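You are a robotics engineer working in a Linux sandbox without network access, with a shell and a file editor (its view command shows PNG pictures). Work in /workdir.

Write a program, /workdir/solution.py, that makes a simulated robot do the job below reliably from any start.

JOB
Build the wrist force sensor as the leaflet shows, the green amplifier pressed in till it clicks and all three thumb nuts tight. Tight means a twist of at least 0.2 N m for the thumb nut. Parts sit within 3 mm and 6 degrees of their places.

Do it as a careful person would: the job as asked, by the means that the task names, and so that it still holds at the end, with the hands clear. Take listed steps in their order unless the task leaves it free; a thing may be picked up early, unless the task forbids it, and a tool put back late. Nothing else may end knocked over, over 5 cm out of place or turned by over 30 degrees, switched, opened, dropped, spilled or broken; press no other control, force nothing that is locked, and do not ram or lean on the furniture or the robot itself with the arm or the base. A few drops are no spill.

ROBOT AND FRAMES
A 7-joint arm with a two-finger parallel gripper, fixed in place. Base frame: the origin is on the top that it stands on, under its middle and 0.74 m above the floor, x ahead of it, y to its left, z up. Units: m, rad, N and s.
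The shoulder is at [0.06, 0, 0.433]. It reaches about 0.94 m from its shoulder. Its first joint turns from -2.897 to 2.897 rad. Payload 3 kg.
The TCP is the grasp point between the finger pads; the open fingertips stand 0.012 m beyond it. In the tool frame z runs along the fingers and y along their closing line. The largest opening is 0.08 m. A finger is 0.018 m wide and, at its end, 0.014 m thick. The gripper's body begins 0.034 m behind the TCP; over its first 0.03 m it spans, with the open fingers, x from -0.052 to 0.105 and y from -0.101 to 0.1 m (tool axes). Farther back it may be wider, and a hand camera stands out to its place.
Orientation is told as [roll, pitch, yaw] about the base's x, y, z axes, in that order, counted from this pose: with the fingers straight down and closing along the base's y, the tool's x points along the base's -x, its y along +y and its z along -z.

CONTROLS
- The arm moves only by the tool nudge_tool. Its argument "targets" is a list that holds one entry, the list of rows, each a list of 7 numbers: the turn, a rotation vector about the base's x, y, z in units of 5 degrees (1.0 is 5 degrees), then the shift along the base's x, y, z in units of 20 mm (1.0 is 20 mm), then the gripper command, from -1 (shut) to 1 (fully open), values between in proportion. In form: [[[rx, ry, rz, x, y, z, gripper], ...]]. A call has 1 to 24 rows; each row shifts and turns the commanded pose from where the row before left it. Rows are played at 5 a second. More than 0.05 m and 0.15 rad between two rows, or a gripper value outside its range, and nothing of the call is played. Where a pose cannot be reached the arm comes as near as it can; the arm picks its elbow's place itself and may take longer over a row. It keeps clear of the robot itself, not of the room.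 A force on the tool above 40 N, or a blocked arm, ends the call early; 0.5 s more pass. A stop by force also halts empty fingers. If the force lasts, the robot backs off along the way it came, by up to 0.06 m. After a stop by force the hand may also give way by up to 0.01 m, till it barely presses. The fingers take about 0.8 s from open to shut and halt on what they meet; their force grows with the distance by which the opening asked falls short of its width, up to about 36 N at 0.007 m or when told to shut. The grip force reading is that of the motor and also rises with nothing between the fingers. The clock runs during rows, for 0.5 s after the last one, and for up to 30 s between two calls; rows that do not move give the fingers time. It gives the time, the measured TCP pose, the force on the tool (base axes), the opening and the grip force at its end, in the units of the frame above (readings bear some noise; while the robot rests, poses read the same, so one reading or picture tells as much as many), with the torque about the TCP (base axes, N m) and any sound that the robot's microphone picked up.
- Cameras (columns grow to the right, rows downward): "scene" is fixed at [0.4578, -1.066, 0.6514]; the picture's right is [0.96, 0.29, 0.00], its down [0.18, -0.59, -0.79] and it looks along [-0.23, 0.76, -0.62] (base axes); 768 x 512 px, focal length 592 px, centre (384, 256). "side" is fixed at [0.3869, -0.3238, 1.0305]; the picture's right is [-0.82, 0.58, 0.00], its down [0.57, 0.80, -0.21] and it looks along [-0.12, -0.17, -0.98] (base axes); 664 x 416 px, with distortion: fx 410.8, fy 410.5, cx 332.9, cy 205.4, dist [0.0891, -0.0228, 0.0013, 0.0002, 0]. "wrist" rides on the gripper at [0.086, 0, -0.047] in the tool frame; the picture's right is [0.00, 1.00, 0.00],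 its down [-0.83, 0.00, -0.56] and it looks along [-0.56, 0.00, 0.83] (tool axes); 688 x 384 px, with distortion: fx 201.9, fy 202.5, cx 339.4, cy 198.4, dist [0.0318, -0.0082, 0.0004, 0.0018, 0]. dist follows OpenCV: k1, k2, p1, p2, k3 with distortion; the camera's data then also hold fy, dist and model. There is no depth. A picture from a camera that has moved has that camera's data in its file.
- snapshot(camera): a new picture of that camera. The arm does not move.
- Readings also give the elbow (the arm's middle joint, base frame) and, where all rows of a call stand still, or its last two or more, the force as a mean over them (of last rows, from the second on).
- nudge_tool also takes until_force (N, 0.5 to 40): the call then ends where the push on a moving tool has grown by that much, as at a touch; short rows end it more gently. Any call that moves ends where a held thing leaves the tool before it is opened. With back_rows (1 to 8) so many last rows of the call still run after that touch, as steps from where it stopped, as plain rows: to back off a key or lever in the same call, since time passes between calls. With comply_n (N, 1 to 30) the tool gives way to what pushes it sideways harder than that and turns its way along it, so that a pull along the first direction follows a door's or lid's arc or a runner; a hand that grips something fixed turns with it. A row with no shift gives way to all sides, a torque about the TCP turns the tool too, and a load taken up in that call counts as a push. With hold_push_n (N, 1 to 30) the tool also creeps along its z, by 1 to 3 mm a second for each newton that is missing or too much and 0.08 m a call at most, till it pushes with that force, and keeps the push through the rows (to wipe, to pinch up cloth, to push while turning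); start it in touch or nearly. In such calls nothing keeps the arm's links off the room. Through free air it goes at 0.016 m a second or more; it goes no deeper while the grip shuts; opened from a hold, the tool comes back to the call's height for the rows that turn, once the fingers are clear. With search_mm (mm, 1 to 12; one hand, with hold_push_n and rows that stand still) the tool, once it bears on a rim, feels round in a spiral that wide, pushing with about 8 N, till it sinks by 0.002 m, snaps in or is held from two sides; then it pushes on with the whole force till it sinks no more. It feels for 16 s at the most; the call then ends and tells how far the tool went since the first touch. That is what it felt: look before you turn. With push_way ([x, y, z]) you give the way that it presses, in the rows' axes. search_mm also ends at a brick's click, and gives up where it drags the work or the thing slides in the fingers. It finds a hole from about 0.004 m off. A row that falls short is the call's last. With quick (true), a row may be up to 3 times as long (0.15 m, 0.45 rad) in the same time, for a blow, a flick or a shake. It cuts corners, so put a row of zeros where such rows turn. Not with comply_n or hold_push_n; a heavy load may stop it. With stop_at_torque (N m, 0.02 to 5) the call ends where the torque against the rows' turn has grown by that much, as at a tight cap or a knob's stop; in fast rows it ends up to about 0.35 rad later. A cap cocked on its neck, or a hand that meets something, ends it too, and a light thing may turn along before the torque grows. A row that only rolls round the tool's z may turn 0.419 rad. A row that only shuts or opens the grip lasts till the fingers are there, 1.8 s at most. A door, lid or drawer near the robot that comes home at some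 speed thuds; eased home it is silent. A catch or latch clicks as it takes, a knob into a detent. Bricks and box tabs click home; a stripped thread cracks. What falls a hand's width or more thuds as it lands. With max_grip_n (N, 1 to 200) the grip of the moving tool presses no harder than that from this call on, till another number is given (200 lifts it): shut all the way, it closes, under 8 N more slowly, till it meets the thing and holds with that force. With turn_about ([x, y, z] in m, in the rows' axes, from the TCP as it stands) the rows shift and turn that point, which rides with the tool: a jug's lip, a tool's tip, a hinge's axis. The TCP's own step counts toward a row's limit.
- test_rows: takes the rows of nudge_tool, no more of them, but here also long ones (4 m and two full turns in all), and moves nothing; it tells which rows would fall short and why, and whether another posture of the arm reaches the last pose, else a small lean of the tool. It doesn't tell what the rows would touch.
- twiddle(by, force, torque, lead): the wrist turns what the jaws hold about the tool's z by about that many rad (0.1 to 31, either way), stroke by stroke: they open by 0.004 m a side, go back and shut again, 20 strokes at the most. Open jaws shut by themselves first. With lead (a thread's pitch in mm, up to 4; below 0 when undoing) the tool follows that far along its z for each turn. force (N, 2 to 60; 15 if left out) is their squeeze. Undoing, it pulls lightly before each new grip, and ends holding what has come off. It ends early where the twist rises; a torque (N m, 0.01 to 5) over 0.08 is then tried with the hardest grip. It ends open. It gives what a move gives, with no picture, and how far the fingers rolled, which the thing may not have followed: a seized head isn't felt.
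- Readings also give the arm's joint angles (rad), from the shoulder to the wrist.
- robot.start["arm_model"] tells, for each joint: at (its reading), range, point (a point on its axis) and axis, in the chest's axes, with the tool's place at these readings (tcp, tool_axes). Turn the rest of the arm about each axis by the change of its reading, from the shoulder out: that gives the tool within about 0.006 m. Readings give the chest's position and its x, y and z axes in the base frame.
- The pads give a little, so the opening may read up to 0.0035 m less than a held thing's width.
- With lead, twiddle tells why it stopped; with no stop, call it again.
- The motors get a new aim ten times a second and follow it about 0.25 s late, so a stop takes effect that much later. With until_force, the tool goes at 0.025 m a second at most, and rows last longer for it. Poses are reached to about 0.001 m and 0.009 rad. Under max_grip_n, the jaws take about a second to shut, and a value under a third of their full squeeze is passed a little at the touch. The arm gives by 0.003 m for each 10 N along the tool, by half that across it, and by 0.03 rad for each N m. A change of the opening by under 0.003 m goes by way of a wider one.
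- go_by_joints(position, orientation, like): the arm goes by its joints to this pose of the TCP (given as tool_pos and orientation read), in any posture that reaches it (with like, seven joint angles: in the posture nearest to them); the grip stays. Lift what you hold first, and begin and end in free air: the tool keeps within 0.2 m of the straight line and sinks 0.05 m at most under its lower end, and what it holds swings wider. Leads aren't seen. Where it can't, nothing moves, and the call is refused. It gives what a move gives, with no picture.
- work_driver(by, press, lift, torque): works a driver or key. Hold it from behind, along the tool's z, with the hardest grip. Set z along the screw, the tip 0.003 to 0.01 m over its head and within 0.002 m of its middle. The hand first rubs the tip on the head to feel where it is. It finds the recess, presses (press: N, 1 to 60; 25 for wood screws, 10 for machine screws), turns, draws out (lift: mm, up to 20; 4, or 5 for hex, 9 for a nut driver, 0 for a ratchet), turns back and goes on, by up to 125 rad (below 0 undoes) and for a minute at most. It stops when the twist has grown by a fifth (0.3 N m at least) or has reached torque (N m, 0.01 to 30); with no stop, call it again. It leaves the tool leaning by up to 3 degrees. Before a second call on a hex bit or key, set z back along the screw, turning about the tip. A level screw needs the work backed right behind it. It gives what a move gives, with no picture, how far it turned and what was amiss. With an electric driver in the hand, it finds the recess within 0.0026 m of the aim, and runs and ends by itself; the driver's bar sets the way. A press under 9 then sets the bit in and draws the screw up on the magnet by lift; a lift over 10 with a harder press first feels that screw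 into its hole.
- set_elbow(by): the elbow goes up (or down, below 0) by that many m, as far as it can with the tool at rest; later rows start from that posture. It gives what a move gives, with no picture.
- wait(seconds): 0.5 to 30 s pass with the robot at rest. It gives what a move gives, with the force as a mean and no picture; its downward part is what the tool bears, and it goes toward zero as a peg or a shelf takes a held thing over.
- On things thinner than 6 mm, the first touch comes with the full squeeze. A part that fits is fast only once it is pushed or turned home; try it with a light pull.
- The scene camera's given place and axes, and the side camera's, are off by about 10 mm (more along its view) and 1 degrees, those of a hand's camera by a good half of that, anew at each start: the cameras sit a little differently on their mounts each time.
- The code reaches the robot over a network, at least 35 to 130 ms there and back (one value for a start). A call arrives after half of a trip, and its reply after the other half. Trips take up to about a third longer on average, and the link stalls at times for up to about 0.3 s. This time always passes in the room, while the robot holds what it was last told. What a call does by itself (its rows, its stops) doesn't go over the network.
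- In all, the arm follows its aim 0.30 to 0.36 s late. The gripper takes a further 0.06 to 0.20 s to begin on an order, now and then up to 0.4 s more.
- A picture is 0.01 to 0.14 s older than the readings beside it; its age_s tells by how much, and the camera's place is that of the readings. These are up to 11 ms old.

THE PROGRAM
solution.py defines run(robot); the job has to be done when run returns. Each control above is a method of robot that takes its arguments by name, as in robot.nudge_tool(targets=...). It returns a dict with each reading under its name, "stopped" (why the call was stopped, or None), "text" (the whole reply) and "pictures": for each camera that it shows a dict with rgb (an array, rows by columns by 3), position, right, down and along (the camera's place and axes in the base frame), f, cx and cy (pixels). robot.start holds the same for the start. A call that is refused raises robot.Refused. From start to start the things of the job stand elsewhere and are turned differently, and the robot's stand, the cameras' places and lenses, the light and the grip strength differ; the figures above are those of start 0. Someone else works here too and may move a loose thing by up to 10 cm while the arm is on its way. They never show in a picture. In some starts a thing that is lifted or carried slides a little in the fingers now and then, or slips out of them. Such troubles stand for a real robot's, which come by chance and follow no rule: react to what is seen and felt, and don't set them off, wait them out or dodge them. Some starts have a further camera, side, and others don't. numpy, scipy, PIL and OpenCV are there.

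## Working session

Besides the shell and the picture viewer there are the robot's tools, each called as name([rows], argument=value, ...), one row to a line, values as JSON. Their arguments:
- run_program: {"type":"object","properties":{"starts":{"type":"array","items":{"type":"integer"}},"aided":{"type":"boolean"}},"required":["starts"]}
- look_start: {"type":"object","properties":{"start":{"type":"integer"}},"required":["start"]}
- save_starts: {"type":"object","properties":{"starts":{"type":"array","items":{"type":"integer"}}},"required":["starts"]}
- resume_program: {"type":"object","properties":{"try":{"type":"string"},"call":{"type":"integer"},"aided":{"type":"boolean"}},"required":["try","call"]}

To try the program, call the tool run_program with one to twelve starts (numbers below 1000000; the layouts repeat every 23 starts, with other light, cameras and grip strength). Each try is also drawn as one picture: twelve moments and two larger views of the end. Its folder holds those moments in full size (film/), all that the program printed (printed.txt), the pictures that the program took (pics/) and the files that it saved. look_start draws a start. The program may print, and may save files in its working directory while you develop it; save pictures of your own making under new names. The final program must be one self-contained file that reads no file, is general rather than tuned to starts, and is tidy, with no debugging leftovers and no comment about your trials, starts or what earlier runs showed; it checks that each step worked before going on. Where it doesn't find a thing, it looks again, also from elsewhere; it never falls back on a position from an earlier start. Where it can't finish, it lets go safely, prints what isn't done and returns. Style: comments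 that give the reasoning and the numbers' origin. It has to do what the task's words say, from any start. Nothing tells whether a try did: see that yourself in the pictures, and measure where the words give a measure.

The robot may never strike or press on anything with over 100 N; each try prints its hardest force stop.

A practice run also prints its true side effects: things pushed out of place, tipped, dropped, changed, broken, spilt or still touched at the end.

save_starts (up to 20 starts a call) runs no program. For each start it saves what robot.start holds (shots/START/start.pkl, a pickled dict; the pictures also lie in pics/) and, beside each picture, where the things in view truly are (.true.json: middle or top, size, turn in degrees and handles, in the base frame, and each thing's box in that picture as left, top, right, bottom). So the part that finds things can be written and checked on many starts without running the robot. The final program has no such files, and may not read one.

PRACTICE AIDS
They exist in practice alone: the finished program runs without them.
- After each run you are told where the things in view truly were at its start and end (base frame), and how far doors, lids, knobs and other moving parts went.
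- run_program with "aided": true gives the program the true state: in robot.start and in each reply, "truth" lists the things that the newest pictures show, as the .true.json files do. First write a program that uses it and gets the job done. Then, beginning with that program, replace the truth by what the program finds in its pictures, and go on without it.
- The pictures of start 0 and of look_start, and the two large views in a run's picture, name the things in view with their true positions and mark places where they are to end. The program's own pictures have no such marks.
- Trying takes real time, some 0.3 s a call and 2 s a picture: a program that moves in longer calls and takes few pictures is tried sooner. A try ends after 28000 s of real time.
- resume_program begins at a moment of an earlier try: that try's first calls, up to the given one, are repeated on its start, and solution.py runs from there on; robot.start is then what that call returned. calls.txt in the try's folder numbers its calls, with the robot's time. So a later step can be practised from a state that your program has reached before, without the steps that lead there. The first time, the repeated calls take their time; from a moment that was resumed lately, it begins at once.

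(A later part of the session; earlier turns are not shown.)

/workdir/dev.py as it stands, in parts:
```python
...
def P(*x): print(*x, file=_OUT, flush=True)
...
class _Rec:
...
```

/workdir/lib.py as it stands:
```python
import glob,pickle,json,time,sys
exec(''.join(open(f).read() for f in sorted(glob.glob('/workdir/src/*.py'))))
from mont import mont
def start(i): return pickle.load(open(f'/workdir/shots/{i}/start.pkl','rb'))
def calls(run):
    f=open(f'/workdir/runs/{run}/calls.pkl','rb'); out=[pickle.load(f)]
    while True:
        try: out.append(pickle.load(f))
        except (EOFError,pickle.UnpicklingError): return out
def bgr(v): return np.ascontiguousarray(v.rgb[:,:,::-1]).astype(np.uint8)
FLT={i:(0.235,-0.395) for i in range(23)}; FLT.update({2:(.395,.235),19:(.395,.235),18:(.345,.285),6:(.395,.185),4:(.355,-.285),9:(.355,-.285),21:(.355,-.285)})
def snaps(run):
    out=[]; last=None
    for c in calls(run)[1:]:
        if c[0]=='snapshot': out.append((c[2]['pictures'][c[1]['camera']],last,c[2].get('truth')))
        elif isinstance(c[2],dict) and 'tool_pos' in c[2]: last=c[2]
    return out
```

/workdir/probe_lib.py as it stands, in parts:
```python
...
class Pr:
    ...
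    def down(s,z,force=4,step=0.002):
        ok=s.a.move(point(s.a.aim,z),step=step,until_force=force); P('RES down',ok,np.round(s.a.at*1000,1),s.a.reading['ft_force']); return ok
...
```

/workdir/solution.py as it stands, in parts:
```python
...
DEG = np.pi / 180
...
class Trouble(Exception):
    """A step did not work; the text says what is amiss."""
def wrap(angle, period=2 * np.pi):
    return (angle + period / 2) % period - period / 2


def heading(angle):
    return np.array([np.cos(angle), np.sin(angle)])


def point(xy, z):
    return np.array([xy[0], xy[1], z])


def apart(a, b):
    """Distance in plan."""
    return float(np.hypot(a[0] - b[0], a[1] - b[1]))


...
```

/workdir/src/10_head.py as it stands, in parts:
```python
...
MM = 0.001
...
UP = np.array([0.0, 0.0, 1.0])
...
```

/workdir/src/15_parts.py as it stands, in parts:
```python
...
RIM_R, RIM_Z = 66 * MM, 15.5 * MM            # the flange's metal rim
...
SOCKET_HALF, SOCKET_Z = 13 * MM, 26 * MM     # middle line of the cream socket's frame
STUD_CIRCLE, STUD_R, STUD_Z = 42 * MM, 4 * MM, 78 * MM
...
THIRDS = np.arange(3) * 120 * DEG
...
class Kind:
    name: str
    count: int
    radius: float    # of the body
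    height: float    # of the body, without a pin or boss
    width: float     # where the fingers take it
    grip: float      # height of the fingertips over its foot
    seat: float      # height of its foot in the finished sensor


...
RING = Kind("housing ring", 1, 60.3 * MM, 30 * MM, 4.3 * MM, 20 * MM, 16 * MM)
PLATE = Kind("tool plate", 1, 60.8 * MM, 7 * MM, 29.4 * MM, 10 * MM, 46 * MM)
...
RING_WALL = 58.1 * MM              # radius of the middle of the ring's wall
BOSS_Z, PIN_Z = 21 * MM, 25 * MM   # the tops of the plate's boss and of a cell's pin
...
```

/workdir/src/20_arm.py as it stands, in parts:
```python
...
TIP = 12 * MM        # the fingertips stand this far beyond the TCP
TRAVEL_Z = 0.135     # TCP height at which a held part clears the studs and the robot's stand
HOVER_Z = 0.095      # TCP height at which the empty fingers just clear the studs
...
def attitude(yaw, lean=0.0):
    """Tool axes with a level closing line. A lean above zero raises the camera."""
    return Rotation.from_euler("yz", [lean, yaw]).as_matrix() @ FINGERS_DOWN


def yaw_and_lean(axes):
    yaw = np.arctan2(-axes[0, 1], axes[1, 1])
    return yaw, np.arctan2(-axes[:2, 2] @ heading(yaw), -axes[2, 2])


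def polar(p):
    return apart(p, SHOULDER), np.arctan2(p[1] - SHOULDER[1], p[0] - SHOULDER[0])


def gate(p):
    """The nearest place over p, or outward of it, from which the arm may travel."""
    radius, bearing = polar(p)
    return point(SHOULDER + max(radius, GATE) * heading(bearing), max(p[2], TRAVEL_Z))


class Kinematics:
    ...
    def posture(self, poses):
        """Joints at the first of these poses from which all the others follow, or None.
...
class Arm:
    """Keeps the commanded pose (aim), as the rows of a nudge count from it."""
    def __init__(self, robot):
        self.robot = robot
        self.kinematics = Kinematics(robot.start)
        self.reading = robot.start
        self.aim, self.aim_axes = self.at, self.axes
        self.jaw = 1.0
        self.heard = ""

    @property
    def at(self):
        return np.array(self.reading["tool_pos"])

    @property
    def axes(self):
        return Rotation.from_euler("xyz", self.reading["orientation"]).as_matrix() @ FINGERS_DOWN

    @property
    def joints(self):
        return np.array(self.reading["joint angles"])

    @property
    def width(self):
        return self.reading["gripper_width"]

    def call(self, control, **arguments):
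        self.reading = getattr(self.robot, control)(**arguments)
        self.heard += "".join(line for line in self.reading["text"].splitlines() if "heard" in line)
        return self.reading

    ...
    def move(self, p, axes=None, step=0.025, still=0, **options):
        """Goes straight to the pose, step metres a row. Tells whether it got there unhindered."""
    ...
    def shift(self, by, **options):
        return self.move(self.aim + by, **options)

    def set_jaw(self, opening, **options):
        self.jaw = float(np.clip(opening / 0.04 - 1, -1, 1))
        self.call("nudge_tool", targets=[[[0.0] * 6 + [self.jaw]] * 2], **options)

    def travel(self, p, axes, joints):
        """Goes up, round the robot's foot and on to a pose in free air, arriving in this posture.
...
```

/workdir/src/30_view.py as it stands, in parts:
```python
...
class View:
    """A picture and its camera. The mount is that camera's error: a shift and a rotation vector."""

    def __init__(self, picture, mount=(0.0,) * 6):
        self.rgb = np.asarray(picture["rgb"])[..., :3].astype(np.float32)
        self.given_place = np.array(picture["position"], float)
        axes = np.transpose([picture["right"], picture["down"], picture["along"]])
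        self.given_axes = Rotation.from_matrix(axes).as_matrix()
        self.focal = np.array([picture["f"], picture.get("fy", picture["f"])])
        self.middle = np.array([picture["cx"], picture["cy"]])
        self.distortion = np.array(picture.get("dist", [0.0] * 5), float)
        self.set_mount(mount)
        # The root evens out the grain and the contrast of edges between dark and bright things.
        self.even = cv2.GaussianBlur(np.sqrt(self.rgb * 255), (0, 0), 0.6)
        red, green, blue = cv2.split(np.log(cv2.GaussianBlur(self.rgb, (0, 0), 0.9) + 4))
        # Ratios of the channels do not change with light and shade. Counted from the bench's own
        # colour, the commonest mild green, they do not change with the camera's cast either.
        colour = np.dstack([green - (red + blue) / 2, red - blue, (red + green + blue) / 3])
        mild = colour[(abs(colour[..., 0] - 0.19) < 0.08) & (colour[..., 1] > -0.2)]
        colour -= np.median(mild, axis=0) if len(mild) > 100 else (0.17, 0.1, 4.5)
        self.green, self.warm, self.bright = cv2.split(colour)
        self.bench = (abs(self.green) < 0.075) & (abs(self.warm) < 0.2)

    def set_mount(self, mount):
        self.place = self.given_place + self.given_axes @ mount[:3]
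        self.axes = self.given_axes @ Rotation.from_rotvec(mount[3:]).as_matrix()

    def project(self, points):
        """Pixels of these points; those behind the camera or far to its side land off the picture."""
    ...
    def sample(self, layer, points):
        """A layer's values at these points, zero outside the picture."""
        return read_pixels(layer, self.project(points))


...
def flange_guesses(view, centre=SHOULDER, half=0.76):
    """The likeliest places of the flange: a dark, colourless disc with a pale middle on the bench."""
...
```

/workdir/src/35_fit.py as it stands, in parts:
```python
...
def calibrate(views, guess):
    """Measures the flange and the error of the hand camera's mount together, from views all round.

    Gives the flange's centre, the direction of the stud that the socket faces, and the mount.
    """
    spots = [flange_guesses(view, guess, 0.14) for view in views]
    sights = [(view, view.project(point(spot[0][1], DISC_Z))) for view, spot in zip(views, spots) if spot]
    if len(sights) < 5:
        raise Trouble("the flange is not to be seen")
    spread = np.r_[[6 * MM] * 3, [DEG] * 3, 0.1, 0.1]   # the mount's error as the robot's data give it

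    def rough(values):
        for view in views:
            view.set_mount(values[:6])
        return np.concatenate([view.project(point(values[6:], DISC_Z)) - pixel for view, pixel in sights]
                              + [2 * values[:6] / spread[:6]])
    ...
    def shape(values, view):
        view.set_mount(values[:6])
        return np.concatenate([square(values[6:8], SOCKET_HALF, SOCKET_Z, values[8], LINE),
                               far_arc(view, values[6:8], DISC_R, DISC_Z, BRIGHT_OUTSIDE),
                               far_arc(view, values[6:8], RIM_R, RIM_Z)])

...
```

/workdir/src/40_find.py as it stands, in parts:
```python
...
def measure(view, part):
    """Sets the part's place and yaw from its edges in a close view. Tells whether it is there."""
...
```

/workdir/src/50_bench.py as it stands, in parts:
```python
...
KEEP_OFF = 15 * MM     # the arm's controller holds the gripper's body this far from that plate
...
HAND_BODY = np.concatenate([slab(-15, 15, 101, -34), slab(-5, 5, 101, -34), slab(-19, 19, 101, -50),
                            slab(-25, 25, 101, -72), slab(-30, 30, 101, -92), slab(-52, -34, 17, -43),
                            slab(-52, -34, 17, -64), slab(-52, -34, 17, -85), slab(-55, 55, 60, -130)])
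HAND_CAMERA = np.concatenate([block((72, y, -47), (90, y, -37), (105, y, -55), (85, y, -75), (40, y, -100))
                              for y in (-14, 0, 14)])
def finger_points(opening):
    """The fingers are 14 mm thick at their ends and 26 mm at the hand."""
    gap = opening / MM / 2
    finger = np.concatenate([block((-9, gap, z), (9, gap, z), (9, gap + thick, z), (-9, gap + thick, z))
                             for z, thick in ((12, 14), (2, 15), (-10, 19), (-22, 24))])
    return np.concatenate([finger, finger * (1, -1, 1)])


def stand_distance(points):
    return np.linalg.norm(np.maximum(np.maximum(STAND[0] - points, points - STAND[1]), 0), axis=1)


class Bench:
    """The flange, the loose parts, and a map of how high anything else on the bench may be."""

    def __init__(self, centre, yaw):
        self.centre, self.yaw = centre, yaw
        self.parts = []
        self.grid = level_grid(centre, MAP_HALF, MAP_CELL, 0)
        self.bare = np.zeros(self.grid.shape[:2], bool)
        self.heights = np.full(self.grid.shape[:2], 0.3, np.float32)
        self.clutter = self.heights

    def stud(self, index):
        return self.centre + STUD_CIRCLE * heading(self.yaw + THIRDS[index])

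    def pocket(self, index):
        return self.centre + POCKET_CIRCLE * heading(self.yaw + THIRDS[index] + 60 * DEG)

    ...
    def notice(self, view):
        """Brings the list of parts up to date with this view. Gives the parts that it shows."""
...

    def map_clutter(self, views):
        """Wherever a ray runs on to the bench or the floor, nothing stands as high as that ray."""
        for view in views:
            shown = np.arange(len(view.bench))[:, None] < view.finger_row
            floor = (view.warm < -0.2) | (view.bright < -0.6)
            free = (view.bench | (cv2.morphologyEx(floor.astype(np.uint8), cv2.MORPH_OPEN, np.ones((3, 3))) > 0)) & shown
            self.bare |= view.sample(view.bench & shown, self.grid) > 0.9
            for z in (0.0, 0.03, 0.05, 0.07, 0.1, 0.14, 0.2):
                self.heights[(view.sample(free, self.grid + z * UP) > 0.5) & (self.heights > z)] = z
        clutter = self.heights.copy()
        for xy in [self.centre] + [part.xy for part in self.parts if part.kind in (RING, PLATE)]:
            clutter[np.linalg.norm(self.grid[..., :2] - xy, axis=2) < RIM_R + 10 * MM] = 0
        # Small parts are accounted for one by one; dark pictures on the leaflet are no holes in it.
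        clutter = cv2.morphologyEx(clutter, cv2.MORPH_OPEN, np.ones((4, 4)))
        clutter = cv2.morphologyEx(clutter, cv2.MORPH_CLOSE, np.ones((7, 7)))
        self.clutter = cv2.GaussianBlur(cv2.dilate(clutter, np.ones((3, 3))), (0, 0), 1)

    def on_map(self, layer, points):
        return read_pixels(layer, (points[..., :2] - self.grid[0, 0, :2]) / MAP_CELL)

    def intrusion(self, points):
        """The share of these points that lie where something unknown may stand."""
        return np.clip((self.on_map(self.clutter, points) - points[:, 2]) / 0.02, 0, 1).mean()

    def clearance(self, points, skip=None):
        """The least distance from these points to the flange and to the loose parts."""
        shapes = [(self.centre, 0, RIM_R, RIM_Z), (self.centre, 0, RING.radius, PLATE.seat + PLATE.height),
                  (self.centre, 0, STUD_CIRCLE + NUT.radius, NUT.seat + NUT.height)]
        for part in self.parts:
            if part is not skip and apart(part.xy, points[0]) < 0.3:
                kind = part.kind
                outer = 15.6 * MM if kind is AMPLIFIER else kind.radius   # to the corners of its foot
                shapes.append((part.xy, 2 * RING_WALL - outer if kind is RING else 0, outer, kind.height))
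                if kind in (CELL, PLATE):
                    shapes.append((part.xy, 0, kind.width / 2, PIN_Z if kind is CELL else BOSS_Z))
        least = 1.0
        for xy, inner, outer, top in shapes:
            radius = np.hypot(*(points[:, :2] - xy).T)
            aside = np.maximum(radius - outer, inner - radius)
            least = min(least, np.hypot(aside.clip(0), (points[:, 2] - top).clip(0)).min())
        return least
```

View /workdir/v/a.png

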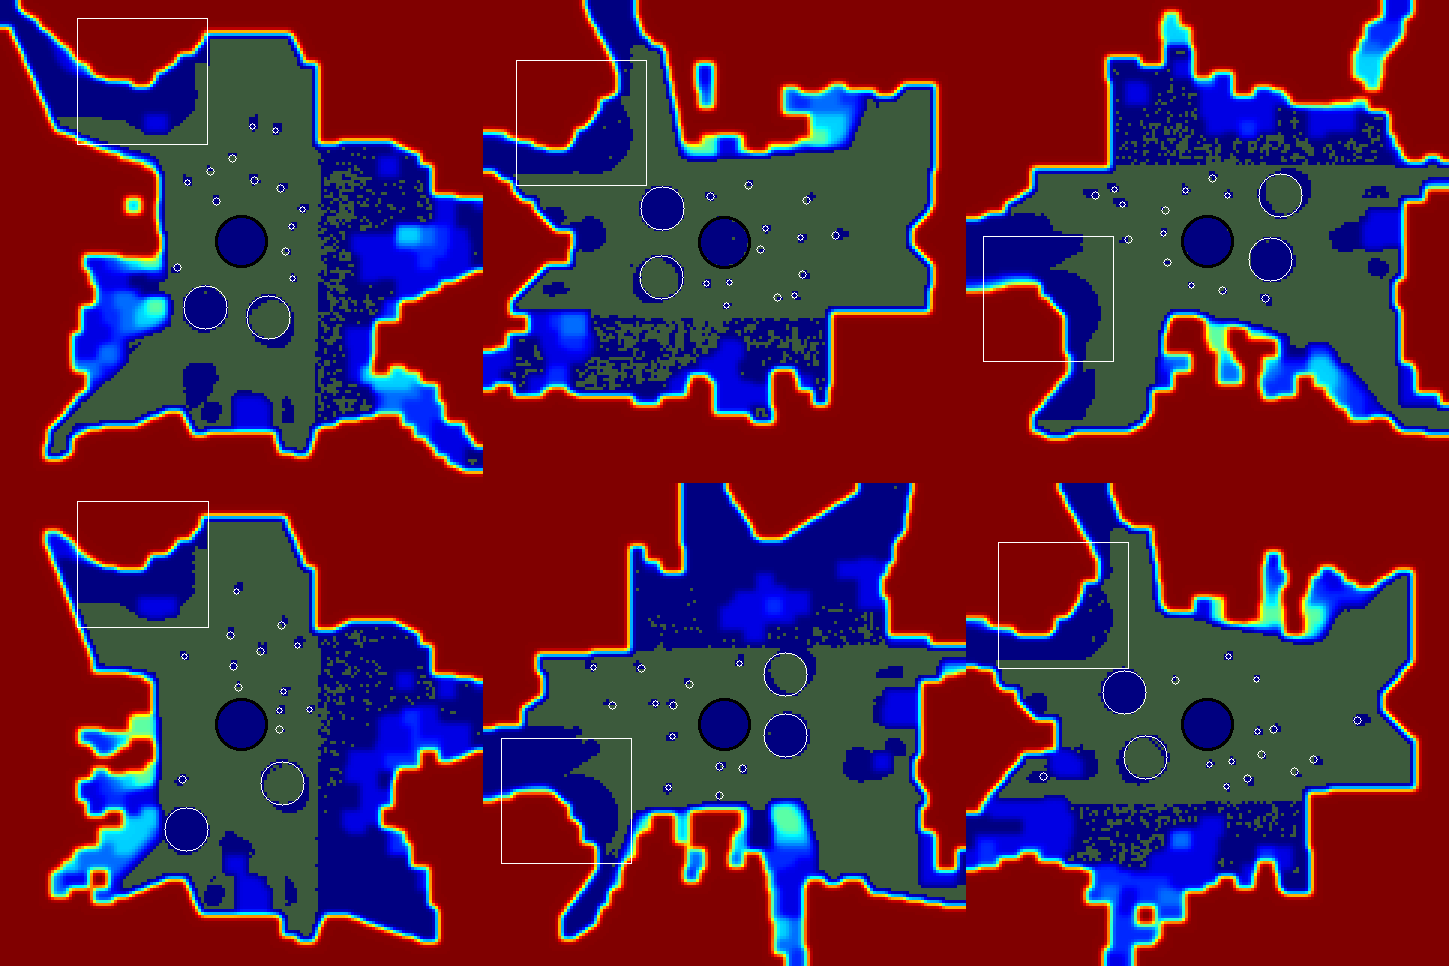

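```bash
cd /workdir; python - <<'E'
s=open('src/50_bench.py').read()
a=s.index("    def map_clutter"); b=s.index("    def on_map")
s=s[:a]+'''    def map_clutter(self, views):
        """Wherever a ray runs on to the bare bench, nothing stands as high as that ray."""
        for view in views:
            shown = np.arange(len(view.bench))[:, None] < view.finger_row
            self.dark |= view.sample(((view.warm < -0.12) | (view.bright < -0.6)) & shown, self.grid) > 0.5
            for z in (0.0, 0.03, 0.05, 0.07, 0.1, 0.14, 0.2):
                self.heights[(view.sample(view.bench & shown, self.grid + z * UP) > 0.9) & (self.heights > z)] = z
        self.bare = cv2.morphologyEx((self.heights == 0).astype(np.uint8), cv2.MORPH_OPEN, np.ones((5, 5)))
        top = max(cv2.findContours(self.bare, cv2.RETR_EXTERNAL, cv2.CHAIN_APPROX_SIMPLE)[0], key=cv2.contourArea)
        top = cv2.erode(cv2.fillConvexPoly(np.zeros_like(self.bare), cv2.convexHull(top), 1), np.ones((3, 3)))
        clutter = np.where(self.dark & (top == 0), 0, self.heights)   # beyond the bench's edge, dark is the floor
        # The kit's own parts are accounted for one by one.
        for xy in [self.centre] + [part.xy for part in self.parts if part.kind in (RING, PLATE)]:
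            clutter[np.linalg.norm(self.grid[..., :2] - xy, axis=2) < RIM_R + 10 * MM] = 0
        clutter = cv2.morphologyEx(clutter, cv2.MORPH_OPEN, np.ones((3, 3)))
        self.clutter = cv2.GaussianBlur(cv2.dilate(clutter, np.ones((3, 3))), (0, 0), 1)

'''+s[b:]
s=s.replace('''        self.bare = np.zeros(self.grid.shape[:2], bool)
''','''        self.dark = np.zeros(self.grid.shape[:2], bool)
''').replace("        self.clutter = self.heights\n","        self.bare = self.clutter = None\n")
open('src/50_bench.py','w').write(s)
s=open('src/30_view.py').read()
s=s.replace("(abs(self.warm) < 0.2)","(self.warm > -0.14) & (self.warm < 0.2)")
open('src/30_view.py','w').write(s)
E
sed -i 's/B.bare&/(B.bare>0)\&/' t10.py; python t10.py | cut -c1-6; python t9.py | head -6; python t10.py >/dev/null
```

```text
1 15 [
4 15 [
6 15 [
14 15 
19 14 
21 16 
1 [ 0.66 -0.14] -0.89 [-6.5  0.3  6.1] [ 0.26 -0.34  0.12] 3.0
4 [-0.65 -0.02] 269.68 [ 2.3 -1.1 -7.5] [-0.18  0.04  1.13] 3.3
6 [ 0.02 -0.49] 90.34 [-1.1 -4.5 -7.8] [-0.37  0.35 -0.02] 1.8
14 [-0.18  0.06] -0.1 [-7.8  2.5 -0.4] [-0.    0.42  0.55] 2.2
19 [-0.42 -0.08] 91.11 [ 0.2  1.8 12.4] [-0.47  0.6  -0.52] 2.2
21 [ 0.02 -0.48] 271.31 [3.3 3.  2.3] [-0.16  0.88 -1.26] 1.7
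```

View /workdir/v/a.png

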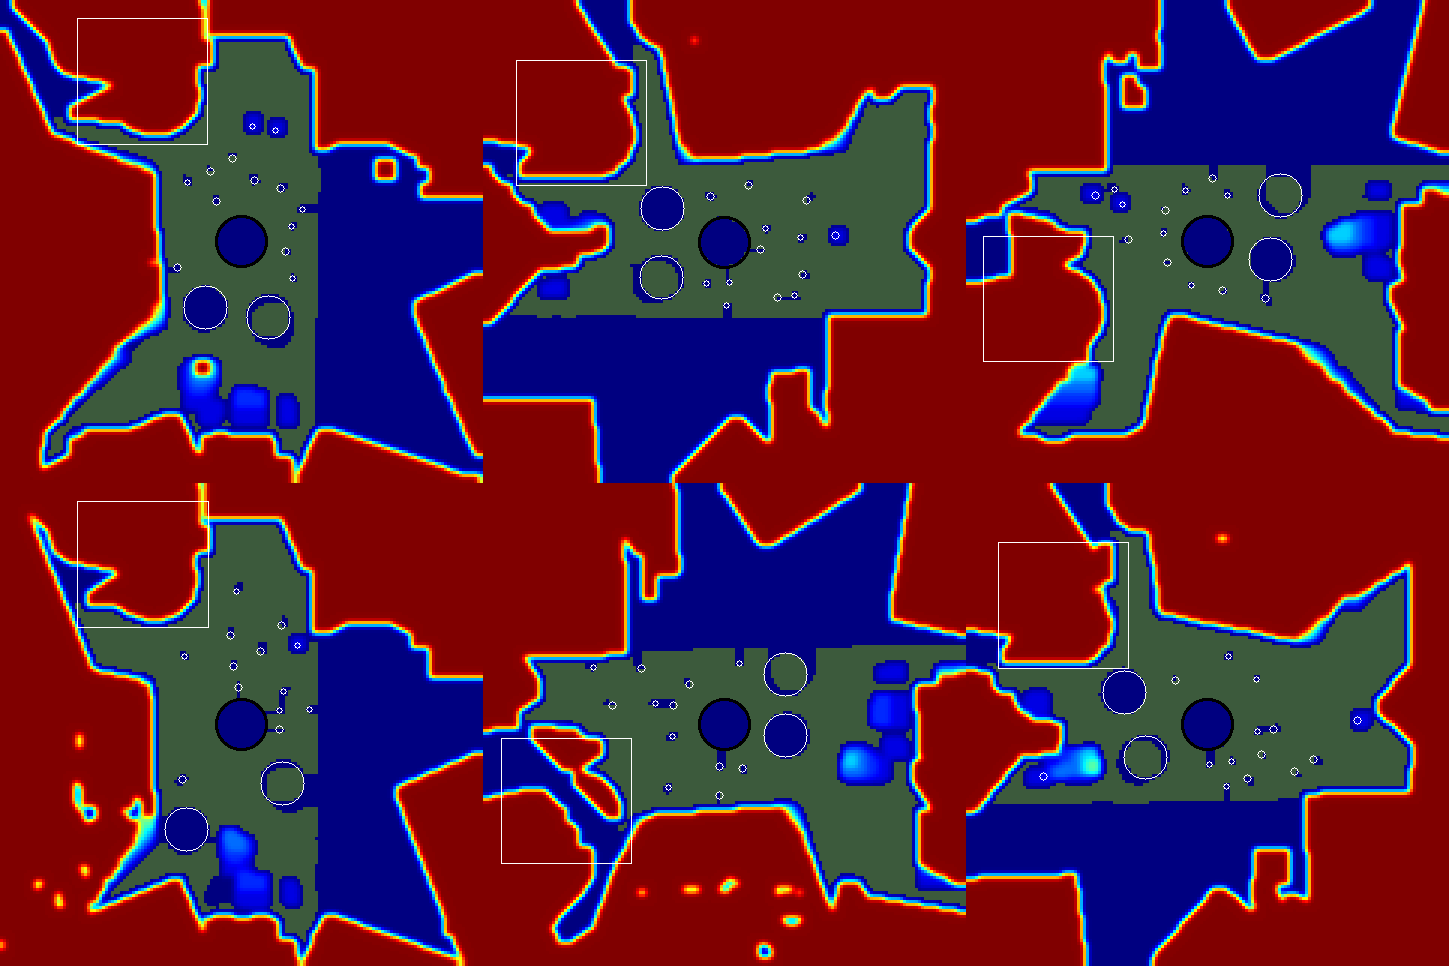

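```bash
cd /workdir; python - <<'E'
s=open('src/50_bench.py').read()
s=s.replace('''        self.bare = cv2.morphologyEx((self.heights == 0)''','''        # The kit's own parts, and what they hide, are accounted for one by one.
        for xy, radius in [(self.centre, RIM_R)] + [(part.xy, part.kind.radius) for part in self.parts]:
            self.heights[np.linalg.norm(self.grid[..., :2] - xy, axis=2) < max(radius + 10 * MM, 35 * MM)] = 0
        self.bare = cv2.morphologyEx((self.heights == 0)''')
s=s.replace('''        # The kit's own parts are accounted for one by one.
        for xy in [self.centre] + [part.xy for part in self.parts if part.kind in (RING, PLATE)]:
            clutter[np.linalg.norm(self.grid[..., :2] - xy, axis=2) < RIM_R + 10 * MM] = 0
''','')
s=s.replace('''        self.parts = []
''','''        self.parts = []
        # Upright tubes (place, inner radius, outer radius, top) for the sensor as far as it is built.
        self.built = [(centre, 0, RIM_R, SOCKET_Z)] + [(self.stud(i), 0, STUD_R, STUD_Z) for i in range(3)]
''')
a=s.index("    def clearance")
s=s[:a]+'''    def clearance(self, points, skip=None):
        """The least distance from these points to the sensor and to the loose parts."""
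        least = 1.0
        for xy, inner, outer, top in self.built + [tube for part in self.parts if part is not skip
                                                   for tube in tubes(part.kind, part.xy)]:
            if apart(xy, points[0]) < 0.3:
                radius = np.hypot(*(points[:, :2] - xy).T)
                aside = np.maximum(radius - outer, inner - radius)
                least = min(least, np.hypot(aside.clip(0), (points[:, 2] - top).clip(0)).min())
        return least
'''
s=s.replace('''class Bench:''','''def tubes(kind, xy, foot=0.0):
    """A part as upright tubes: place, inner radius, outer radius, top."""
    outer = 15.6 * MM if kind is AMPLIFIER else kind.radius   # to the corners of its foot
    body = [(xy, 2 * RING_WALL - outer if kind is RING else 0, outer, foot + kind.height)]
    if kind in (CELL, PLATE):
        body.append((xy, 0, kind.width / 2, foot + (PIN_Z if kind is CELL else BOSS_Z)))
    return body


class Bench:''')
open('src/50_bench.py','w').write(s)
s=open('src/30_view.py').read()
s=s.replace('''    def __init__(self, picture, mount=(0.0,) * 6):
''','''    def __init__(self, picture, mount=(0.0,) * 6, fingertip=None):
        self.fingertip = fingertip
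''')
s=s.replace('''    def set_mount(self''','''    @property
    def finger_row(self):
        """The hand's camera sees the hand itself from this row down."""
        return self.project(self.fingertip)[1]

    def set_mount(self''')
open('src/30_view.py','w').write(s)
s=open('src/35_fit.py').read()
s=s.replace("if len(sights) < 5:","if len(sights) < 3:")
open('src/35_fit.py','w').write(s)
s=open('src/15_parts.py').read()
a=s.index("    seat: float"); b=s.index("KINDS =")
s=s[:a]+'''    entry: float     # height of its foot where it meets its place in the sensor
    seat: float      # height of its foot in the finished sensor


# In the leaflet's order. Each grip is as low as it can be with the hand's body, which begins 46 mm
# behind the fingertips, still above the studs when the part is seated. So a cell goes by its pin.
AMPLIFIER = Kind("amplifier", 1, *np.array([12.5, 16, 21, 8.5, 26, 22]) * MM)
CELL = Kind("load cell", 3, *np.array([12.7, 16, 8, 18, 22, 16]) * MM)
CAP = Kind("load cap", 3, *np.array([8.5, 11.5, 18, 3, 41, 34]) * MM)
RING = Kind("housing ring", 1, *np.array([60.3, 30, 4.3, 20, 22, 16]) * MM)
PLATE = Kind("tool plate", 1, *np.array([60.8, 7, 29.4, 10, 78, 46]) * MM)
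BUSH = Kind("preload bush", 3, *np.array([9.8, 14.7, 20, 4, 78, 53]) * MM)
NUT = Kind("thumb nut", 3, *np.array([12.4, 16, 26, 4, 78, 68]) * MM)
'''+s[b:]
open('src/15_parts.py','w').write(s)
s=open('src/20_arm.py').read()
s=s.replace('''    def set_jaw(''','''    def settle(self, p):
        """The joints stick, and leave the tool up to 1 mm off its aim: aim off until it is there."""
        for _ in range(5):
            error = p - self.at
            if np.hypot(*error[:2]) < 0.3 * MM and abs(error[2]) < 0.7 * MM:
                break
            if not self.shift(0.7 * error.clip(-2 * MM, 2 * MM), still=1) or self.load > 5:
                break

    def set_jaw(''')
s=s.replace('''    def call(self''','''    @property
    def force(self):
        return np.array(self.reading.get("mean force", self.reading["ft_force"]))

    @property
    def load(self):
        return np.linalg.norm(self.force)

    def call(self''')
open('src/20_arm.py','w').write(s)
E
cat > src/60_plan.py <<'E'


# ---------------------------------------------------------------- choosing a grasp

@dataclass
class Grasp:
    tcp: np.ndarray
    yaw: float
    lean: float
    opening: float
    side: int                  # the ring is taken by its wall: on which side of the TCP its centre lies
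    cost: float = 0.0
    joints: np.ndarray = None

    @property
    def axes(self):
        return attitude(self.yaw, self.lean)

    @property
    def hover(self):
        """Where the hand comes in from, along the fingers, and takes its close look."""
        return self.tcp - self.axes[:, 2] * (HOVER_Z - self.tcp[2] if self.lean == 0 else 0.09)


def grasps(part, lean):
    """Every way of taking the part with this lean."""
    kind = part.kind
    yaws = np.arange(0, 360, 15) * DEG
    if kind is AMPLIFIER:
        yaws = part.yaw + np.arange(0, 360, 90) * DEG
    if kind is PLATE:   # so that the fingers end up at least 20 degrees from every stud
        yaws = part.yaw + np.add.outer(np.arange(0, 360, 60), (-10, 0, 10)).ravel() * DEG
    # The point 7 mm behind the fingertips goes on the part's axis; their lowest corner sets the height.
    height = kind.grip + 7 * MM * np.cos(lean) + 9 * MM * abs(np.sin(lean))
    for yaw in yaws:
        axes = attitude(yaw, lean)
        for side in (1, -1) if kind is RING else (0,):
            tcp = point(part.xy, height) - (TIP - 7 * MM) * axes[:, 2] - side * RING_WALL * axes[:, 1]
            for slack in (5 * MM, 2.5 * MM):
                yield Grasp(tcp, yaw, lean, kind.width + 2 * slack, side, cost=0.3 * (slack < 3 * MM))


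def rate(bench, part, grasp):
    """Adds the cost of tight quarters to the grasp. Tells whether the hand fits in at all."""
    way = np.linspace(grasp.tcp, grasp.hover, 7)[[0, 1, 2, 4, 6], None]
    fingers, body, camera = ((piece @ grasp.axes.T + way).reshape(-1, 3)
                             for piece in (finger_points(grasp.opening), HAND_BODY, HAND_CAMERA))
    bulk = np.concatenate([body, camera])
    room = min(stand_distance(body).min() - KEEP_OFF, stand_distance(camera).min() - 4 * MM, bulk[:, 2].min())
    if room > 2 * MM:
        room = min(room, bench.clearance(fingers, part), bench.clearance(bulk) - 2 * MM)
    grasp.cost += max(0, 1 - room / (10 * MM)) * 3 + 30 * bench.intrusion(bulk)
    return room > 1.5 * MM


def plan_grasp(bench, arm, part, leans=np.array([0, -15, 15, -25, 30, 40, 50]) * DEG):
    """The roomiest grasp within reach, or None. The hand leans only where it does not fit upright."""
    for lean in leans:
        fitting = [grasp for grasp in grasps(part, lean) if rate(bench, part, grasp)]
        # Of grasps that are much alike, that one wins which needs the least way and turn.
        for grasp in fitting:
            grasp.cost += (0.1 * abs(wrap(grasp.yaw - yaw_and_lean(arm.aim_axes)[0]))
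                           + 0.4 * (apart(grasp.hover, arm.aim) > 0.02))
        for grasp in sorted(fitting, key=lambda grasp: grasp.cost)[:16]:
            grasp.joints = arm.kinematics.posture([(p, grasp.axes) for p in (grasp.hover, grasp.tcp, gate(grasp.hover))])
            if grasp.joints is not None:
                return grasp
    return None
E
cat > src/70_build.py <<'E'


# ---------------------------------------------------------------- the work

SURVEY_Z = 0.31   # clears the leaflet, the tallest thing on the bench
TOUCH = 5         # N; a guarded move ends at this push, well above the 0.5 N of noise


@dataclass
class Held:
    """A part in the fingers: its foot's middle from the TCP, and its yaw, both counted from the hand's yaw."""
    kind: Kind
    offset: np.ndarray
    yaw: float
    width: float


def spun(yaw):
    return Rotation.from_euler("z", yaw).as_matrix()


class Builder:
    def __init__(self, robot):
        self.robot = robot
        self.arm = Arm(robot)
        self.mount = np.zeros(6)
        self.bench = None

    def look(self):
        """A picture from the hand. It may be older than the pose given with it, so the arm rests first."""
        arm = self.arm
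        arm.call("wait", seconds=0.5)
        picture = self.robot.snapshot(camera="wrist")["pictures"]["wrist"]
        return View(picture, self.mount, arm.at + arm.axes @ (11 * MM, 0, TIP + 2 * MM))

    def go(self, p, yaw, *later):
        """Takes the upright hand to p, in a posture that also reaches the later places."""
        axes = attitude(yaw)
        joints = self.arm.kinematics.posture([(place, axes) for place in (p, *later)])
        return joints is not None and self.arm.travel(p, axes, joints)

    def look_round(self, xy, z, asides):
        """Four views, a quarter turn apart, each from a little to one side."""
        views = []
        bearing = polar(xy)[1]
        turns = np.array([-90, 0, 90, 180]) * DEG
        for turn, aside in zip(turns if self.arm.joints[6] > -0.8 else turns[::-1], asides):
            place = gate(point(xy + aside * heading(bearing + turn + 90 * DEG), z))
            if self.go(point(place, z), bearing + turn):
                views.append(self.look())
        return views

    def survey(self):
        arm = self.arm
        arm.move(point(arm.aim, max(arm.aim[2], SURVEY_Z)))
        guesses = [g for name, picture in self.robot.start["pictures"].items() if name != "wrist"
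                   for g in flange_guesses(View(picture))]
        guess = max(guesses, key=lambda g: g[0])[1]
        high = self.look_round(guess, SURVEY_Z, [0.08] * 4)
        centre, _, _ = calibrate(high, guess)
        low = self.look_round(centre, HOVER_Z + 10 * MM, [0.04, -0.04] * 2)
        centre, yaw, self.mount = calibrate(high + low, centre)
        P('RES flange', np.round(centre * 1000, 2), np.degrees(yaw), np.round(self.mount * 1000, 1))  #DEV
        self.bench = Bench(centre, yaw)
        for view in high + low:
            self.bench.notice(view)
        self.bench.map_clutter(high + low)
        P('RES parts', [(p.kind.name[-4:], np.round(p.xy * 1000).tolist()) for p in self.bench.parts])  #DEV

    def fetch(self, kind):
        arm, bench = self.arm, self.bench
        part = None
        for _ in range(12):
            options = [p for p in bench.parts if p.kind is kind]
            if not options:
                self.look_round(bench.centre, SURVEY_Z, [0.08])
                for view in self.look_round(bench.centre, SURVEY_Z, [0.08] * 4):
                    bench.notice(view)
                continue
            measured = part in options
            if not measured:
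                part = min(options, key=lambda p: apart(p.xy, bench.centre))
            grasp = plan_grasp(bench, arm, part)
            P('RES plan', kind.name, np.round(part.xy * 1000, 1), np.degrees(part.yaw), grasp and (np.degrees([grasp.yaw, grasp.lean]).round(), grasp.opening, round(grasp.cost, 2), grasp.joints.round(1)))  #DEV
            if grasp is None:
                raise Trouble("no grasp")
            there = (np.linalg.norm(grasp.hover - arm.aim) < 0.012 and abs(wrap(grasp.yaw - yaw_and_lean(arm.aim_axes)[0])) < 5 * DEG)
            if measured and there:
                held = self.take(part, grasp)
                if held:
                    return held
                part = None
                continue
            arm.jaw = grasp.opening / 0.04 - 1
            arm.set_jaw(grasp.opening)
            if not arm.travel(grasp.hover, grasp.axes, grasp.joints):
                raise Trouble("no way")
            view = self.look()
            bench.notice(view)
            near = [p for p in bench.parts if p.kind is kind and apart(p.xy, part.xy) < 0.02]
            part = near[0] if near else None
            if part and not measure(view, part):
                bench.parts.remove(part)
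        raise Trouble("cannot take")

    def take(self, part, grasp):
        arm, kind = self.arm, part.kind
        arm.set_jaw(grasp.opening)
        arm.move(grasp.hover, grasp.axes)
        if arm.move(grasp.tcp, step=0.005, until_force=TOUCH):
            arm.settle(grasp.tcp)
            turn = spun(yaw_and_lean(arm.axes)[0])
            offset = turn.T @ (point(part.xy, 0) - arm.at)
            P('RES take', np.round(offset * 1000, 2))  #DEV
            self.look()  #DEV
            arm.set_jaw(0)
            offset = turn.T @ (point(part.xy, 0) - arm.at)
            P('RES took', np.round(offset * 1000, 2), arm.width, arm.force)  #DEV
            offset[1] = grasp.side * RING_WALL
            if abs(arm.width - kind.width + 1 * MM) < 2.5 * MM:
                held = Held(kind, offset, part.yaw - yaw_and_lean(arm.axes)[0], arm.width)
                self.bench.parts.remove(part)
                arm.shift(4 * MM * UP, step=0.002)
                arm.move(grasp.hover, step=0.015)
                self.look()  #DEV
                return held
            arm.set_jaw(grasp.opening)
        arm.move(grasp.hover)
        return None

    def place(self, held, xy, yaws):
        arm, kind = self.arm, held.kind
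        now = yaw_and_lean(arm.aim_axes)[0] - polar(arm.aim)[1]
        for yaw in sorted(yaws, key=lambda yaw: abs(wrap(yaw - polar(xy)[1] - 45 * DEG))):
            seat = point(xy, kind.seat) - spun(yaw) @ held.offset
            if self.go(point(seat, TRAVEL_Z), yaw, seat):
                break
        else:
            raise Trouble("no way to place")
        self.look()  #DEV
        entry = seat + (kind.entry - kind.seat + 2.5 * MM) * UP
        arm.move(entry, step=0.005, until_force=TOUCH)
        arm.settle(entry)
        P('RES entry', kind.name, np.round((arm.at - seat) * 1000, 2))  #DEV
        self.look()  #DEV
        for _ in range(3):
            arm.move(point(arm.aim, seat[2] - 3 * MM), step=0.002, until_force=TOUCH)
            P('RES down', np.round((arm.at - seat) * 1000, 2), arm.force, arm.reading['torque'], arm.heard)  #DEV
            if arm.at[2] - seat[2] < 1.5 * MM or kind is NUT:
                break
        self.look()  #DEV
        if kind is NUT:
            for _ in range(4):
                arm.call("twiddle", by=20.0, force=15, torque=0.35, lead=1.25)
                P('RES twiddle', np.round((arm.at - seat) * 1000, 2), arm.reading['stopped'], arm.reading['text'].split('\n')[0])  #DEV
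                if arm.reading['stopped']: break
            arm.aim, arm.aim_axes = arm.at, arm.axes
        arm.set_jaw(kind.width + 6 * MM)
        arm.move(point(arm.aim, TRAVEL_Z), step=0.015)
        self.bench.built += tubes(kind, xy, kind.seat)
        self.look()  #DEV

    def build(self):
        self.survey()
        bench = self.bench
        halves = np.array([0, np.pi])
        self.place(self.fetch(AMPLIFIER), bench.centre, bench.yaw + halves)
        for kind in (CELL, CAP):
            for i in range(3):
                self.place(self.fetch(kind), bench.pocket(i), bench.yaw + THIRDS[i] + 60 * DEG + halves)
        held = self.fetch(RING)
        self.place(held, bench.centre, bench.yaw + np.add.outer(THIRDS, np.array([-28, 28]) * DEG).ravel() + np.sign(held.offset[1]) * 90 * DEG)
        held = self.fetch(PLATE)
        self.place(held, bench.centre, bench.yaw + THIRDS - held.yaw)
        for kind in (BUSH, NUT):
            for i in range(3):
                self.place(self.fetch(kind), bench.stud(i), bench.yaw + THIRDS[i] + halves)


def run(robot):
    robot = _Rec(robot)  #DEV
    try:
        Builder(robot).build()
    except Trouble as trouble:
        print("Not done:", trouble)
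E
cat > mk.sh <<'E'
cd /workdir; cat src/*.py dev.py > solution.py; python -m pyflakes solution.py 2>/dev/null; python -m py_compile solution.py
E
sh mk.sh; sed -i 's/^from mont import mont/from mont import mont\nP=print/' lib.py
```

```text
(no output)
```

run_program(starts=[8])

```text
start 8: the program ran to its end; ended at 145 s after 101 calls; force stops 0; side effects: fs cell0 is still touched; picture: runs/013_start8/film.png
truly, at the start (base frame, m): load cell middle [0.189, -0.227, 0.013], turned 10.0 degrees; load cap middle [0.343, -0.336, 0.006], turned 36.0 degrees; preload bush middle [0.122, -0.249, 0.008], turned 135.0 degrees; load cell middle [0.384, -0.245, 0.013], turned -2.0 degrees; load cap middle [0.345, -0.457, 0.006], turned -8.0 degrees; preload bush middle [0.417, -0.377, 0.008], turned -147.0 degrees; load cell middle [0.334, -0.169, 0.013], turned 34.0 degrees; load cap middle [0.294, -0.099, 0.006], turned -67.0 degrees; preload bush middle [0.141, -0.331, 0.008], turned 163.0 degrees; housing ring middle [0.346, -0.572, 0.015], turned 86.0 degrees; tool plate middle [0.115, -0.56, 0.011], turned -34.0 degrees; amplifier module middle [0.251, -0.561, 0.008], turned 89.0 degrees; thumb nut middle [0.39, -0.307, 0.008], turned -112.0 degrees; thumb nut middle [0.355, -0.399, 0.008], turned 16.0 degrees; thumb nut middle [0.378, -0.022, 0.008], turned -123.0 degrees; sensor flange middle [0.235, -0.395, 0.039], turned 90.0 degrees
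truly, at the end (base frame, m): load cell middle [0.232, -0.304, 0.118], turned 5.0 degrees; load cap middle [0.343, -0.336, 0.006], turned 36.0 degrees; preload bush middle [0.122, -0.249, 0.008], turned 135.0 degrees; load cell middle [0.384, -0.245, 0.013], turned -2.0 degrees; load cap middle [0.345, -0.457, 0.006], turned -8.0 degrees; preload bush middle [0.417, -0.377, 0.008], turned -147.0 degrees; load cell middle [0.334, -0.169, 0.013], turned 34.0 degrees; load cap middle [0.294, -0.099, 0.006], turned -67.0 degrees; preload bush middle [0.141, -0.331, 0.008], turned 163.0 degrees; housing ring middle [0.346, -0.572, 0.015], turned 86.0 degrees; tool plate middle [0.115, -0.56, 0.011], turned -34.0 degrees; amplifier module middle [0.238, -0.439, 0.03], turned -125.0 degrees; thumb nut middle [0.39, -0.307, 0.008], turned -112.0 degrees; thumb nut middle [0.355, -0.399, 0.008], turned 16.0 degrees; thumb nut middle [0.378, -0.022, 0.008], turned -123.0 degrees; sensor flange middle [0.235, -0.395, 0.039], turned 90.0 degrees
Not done: no way to place
```

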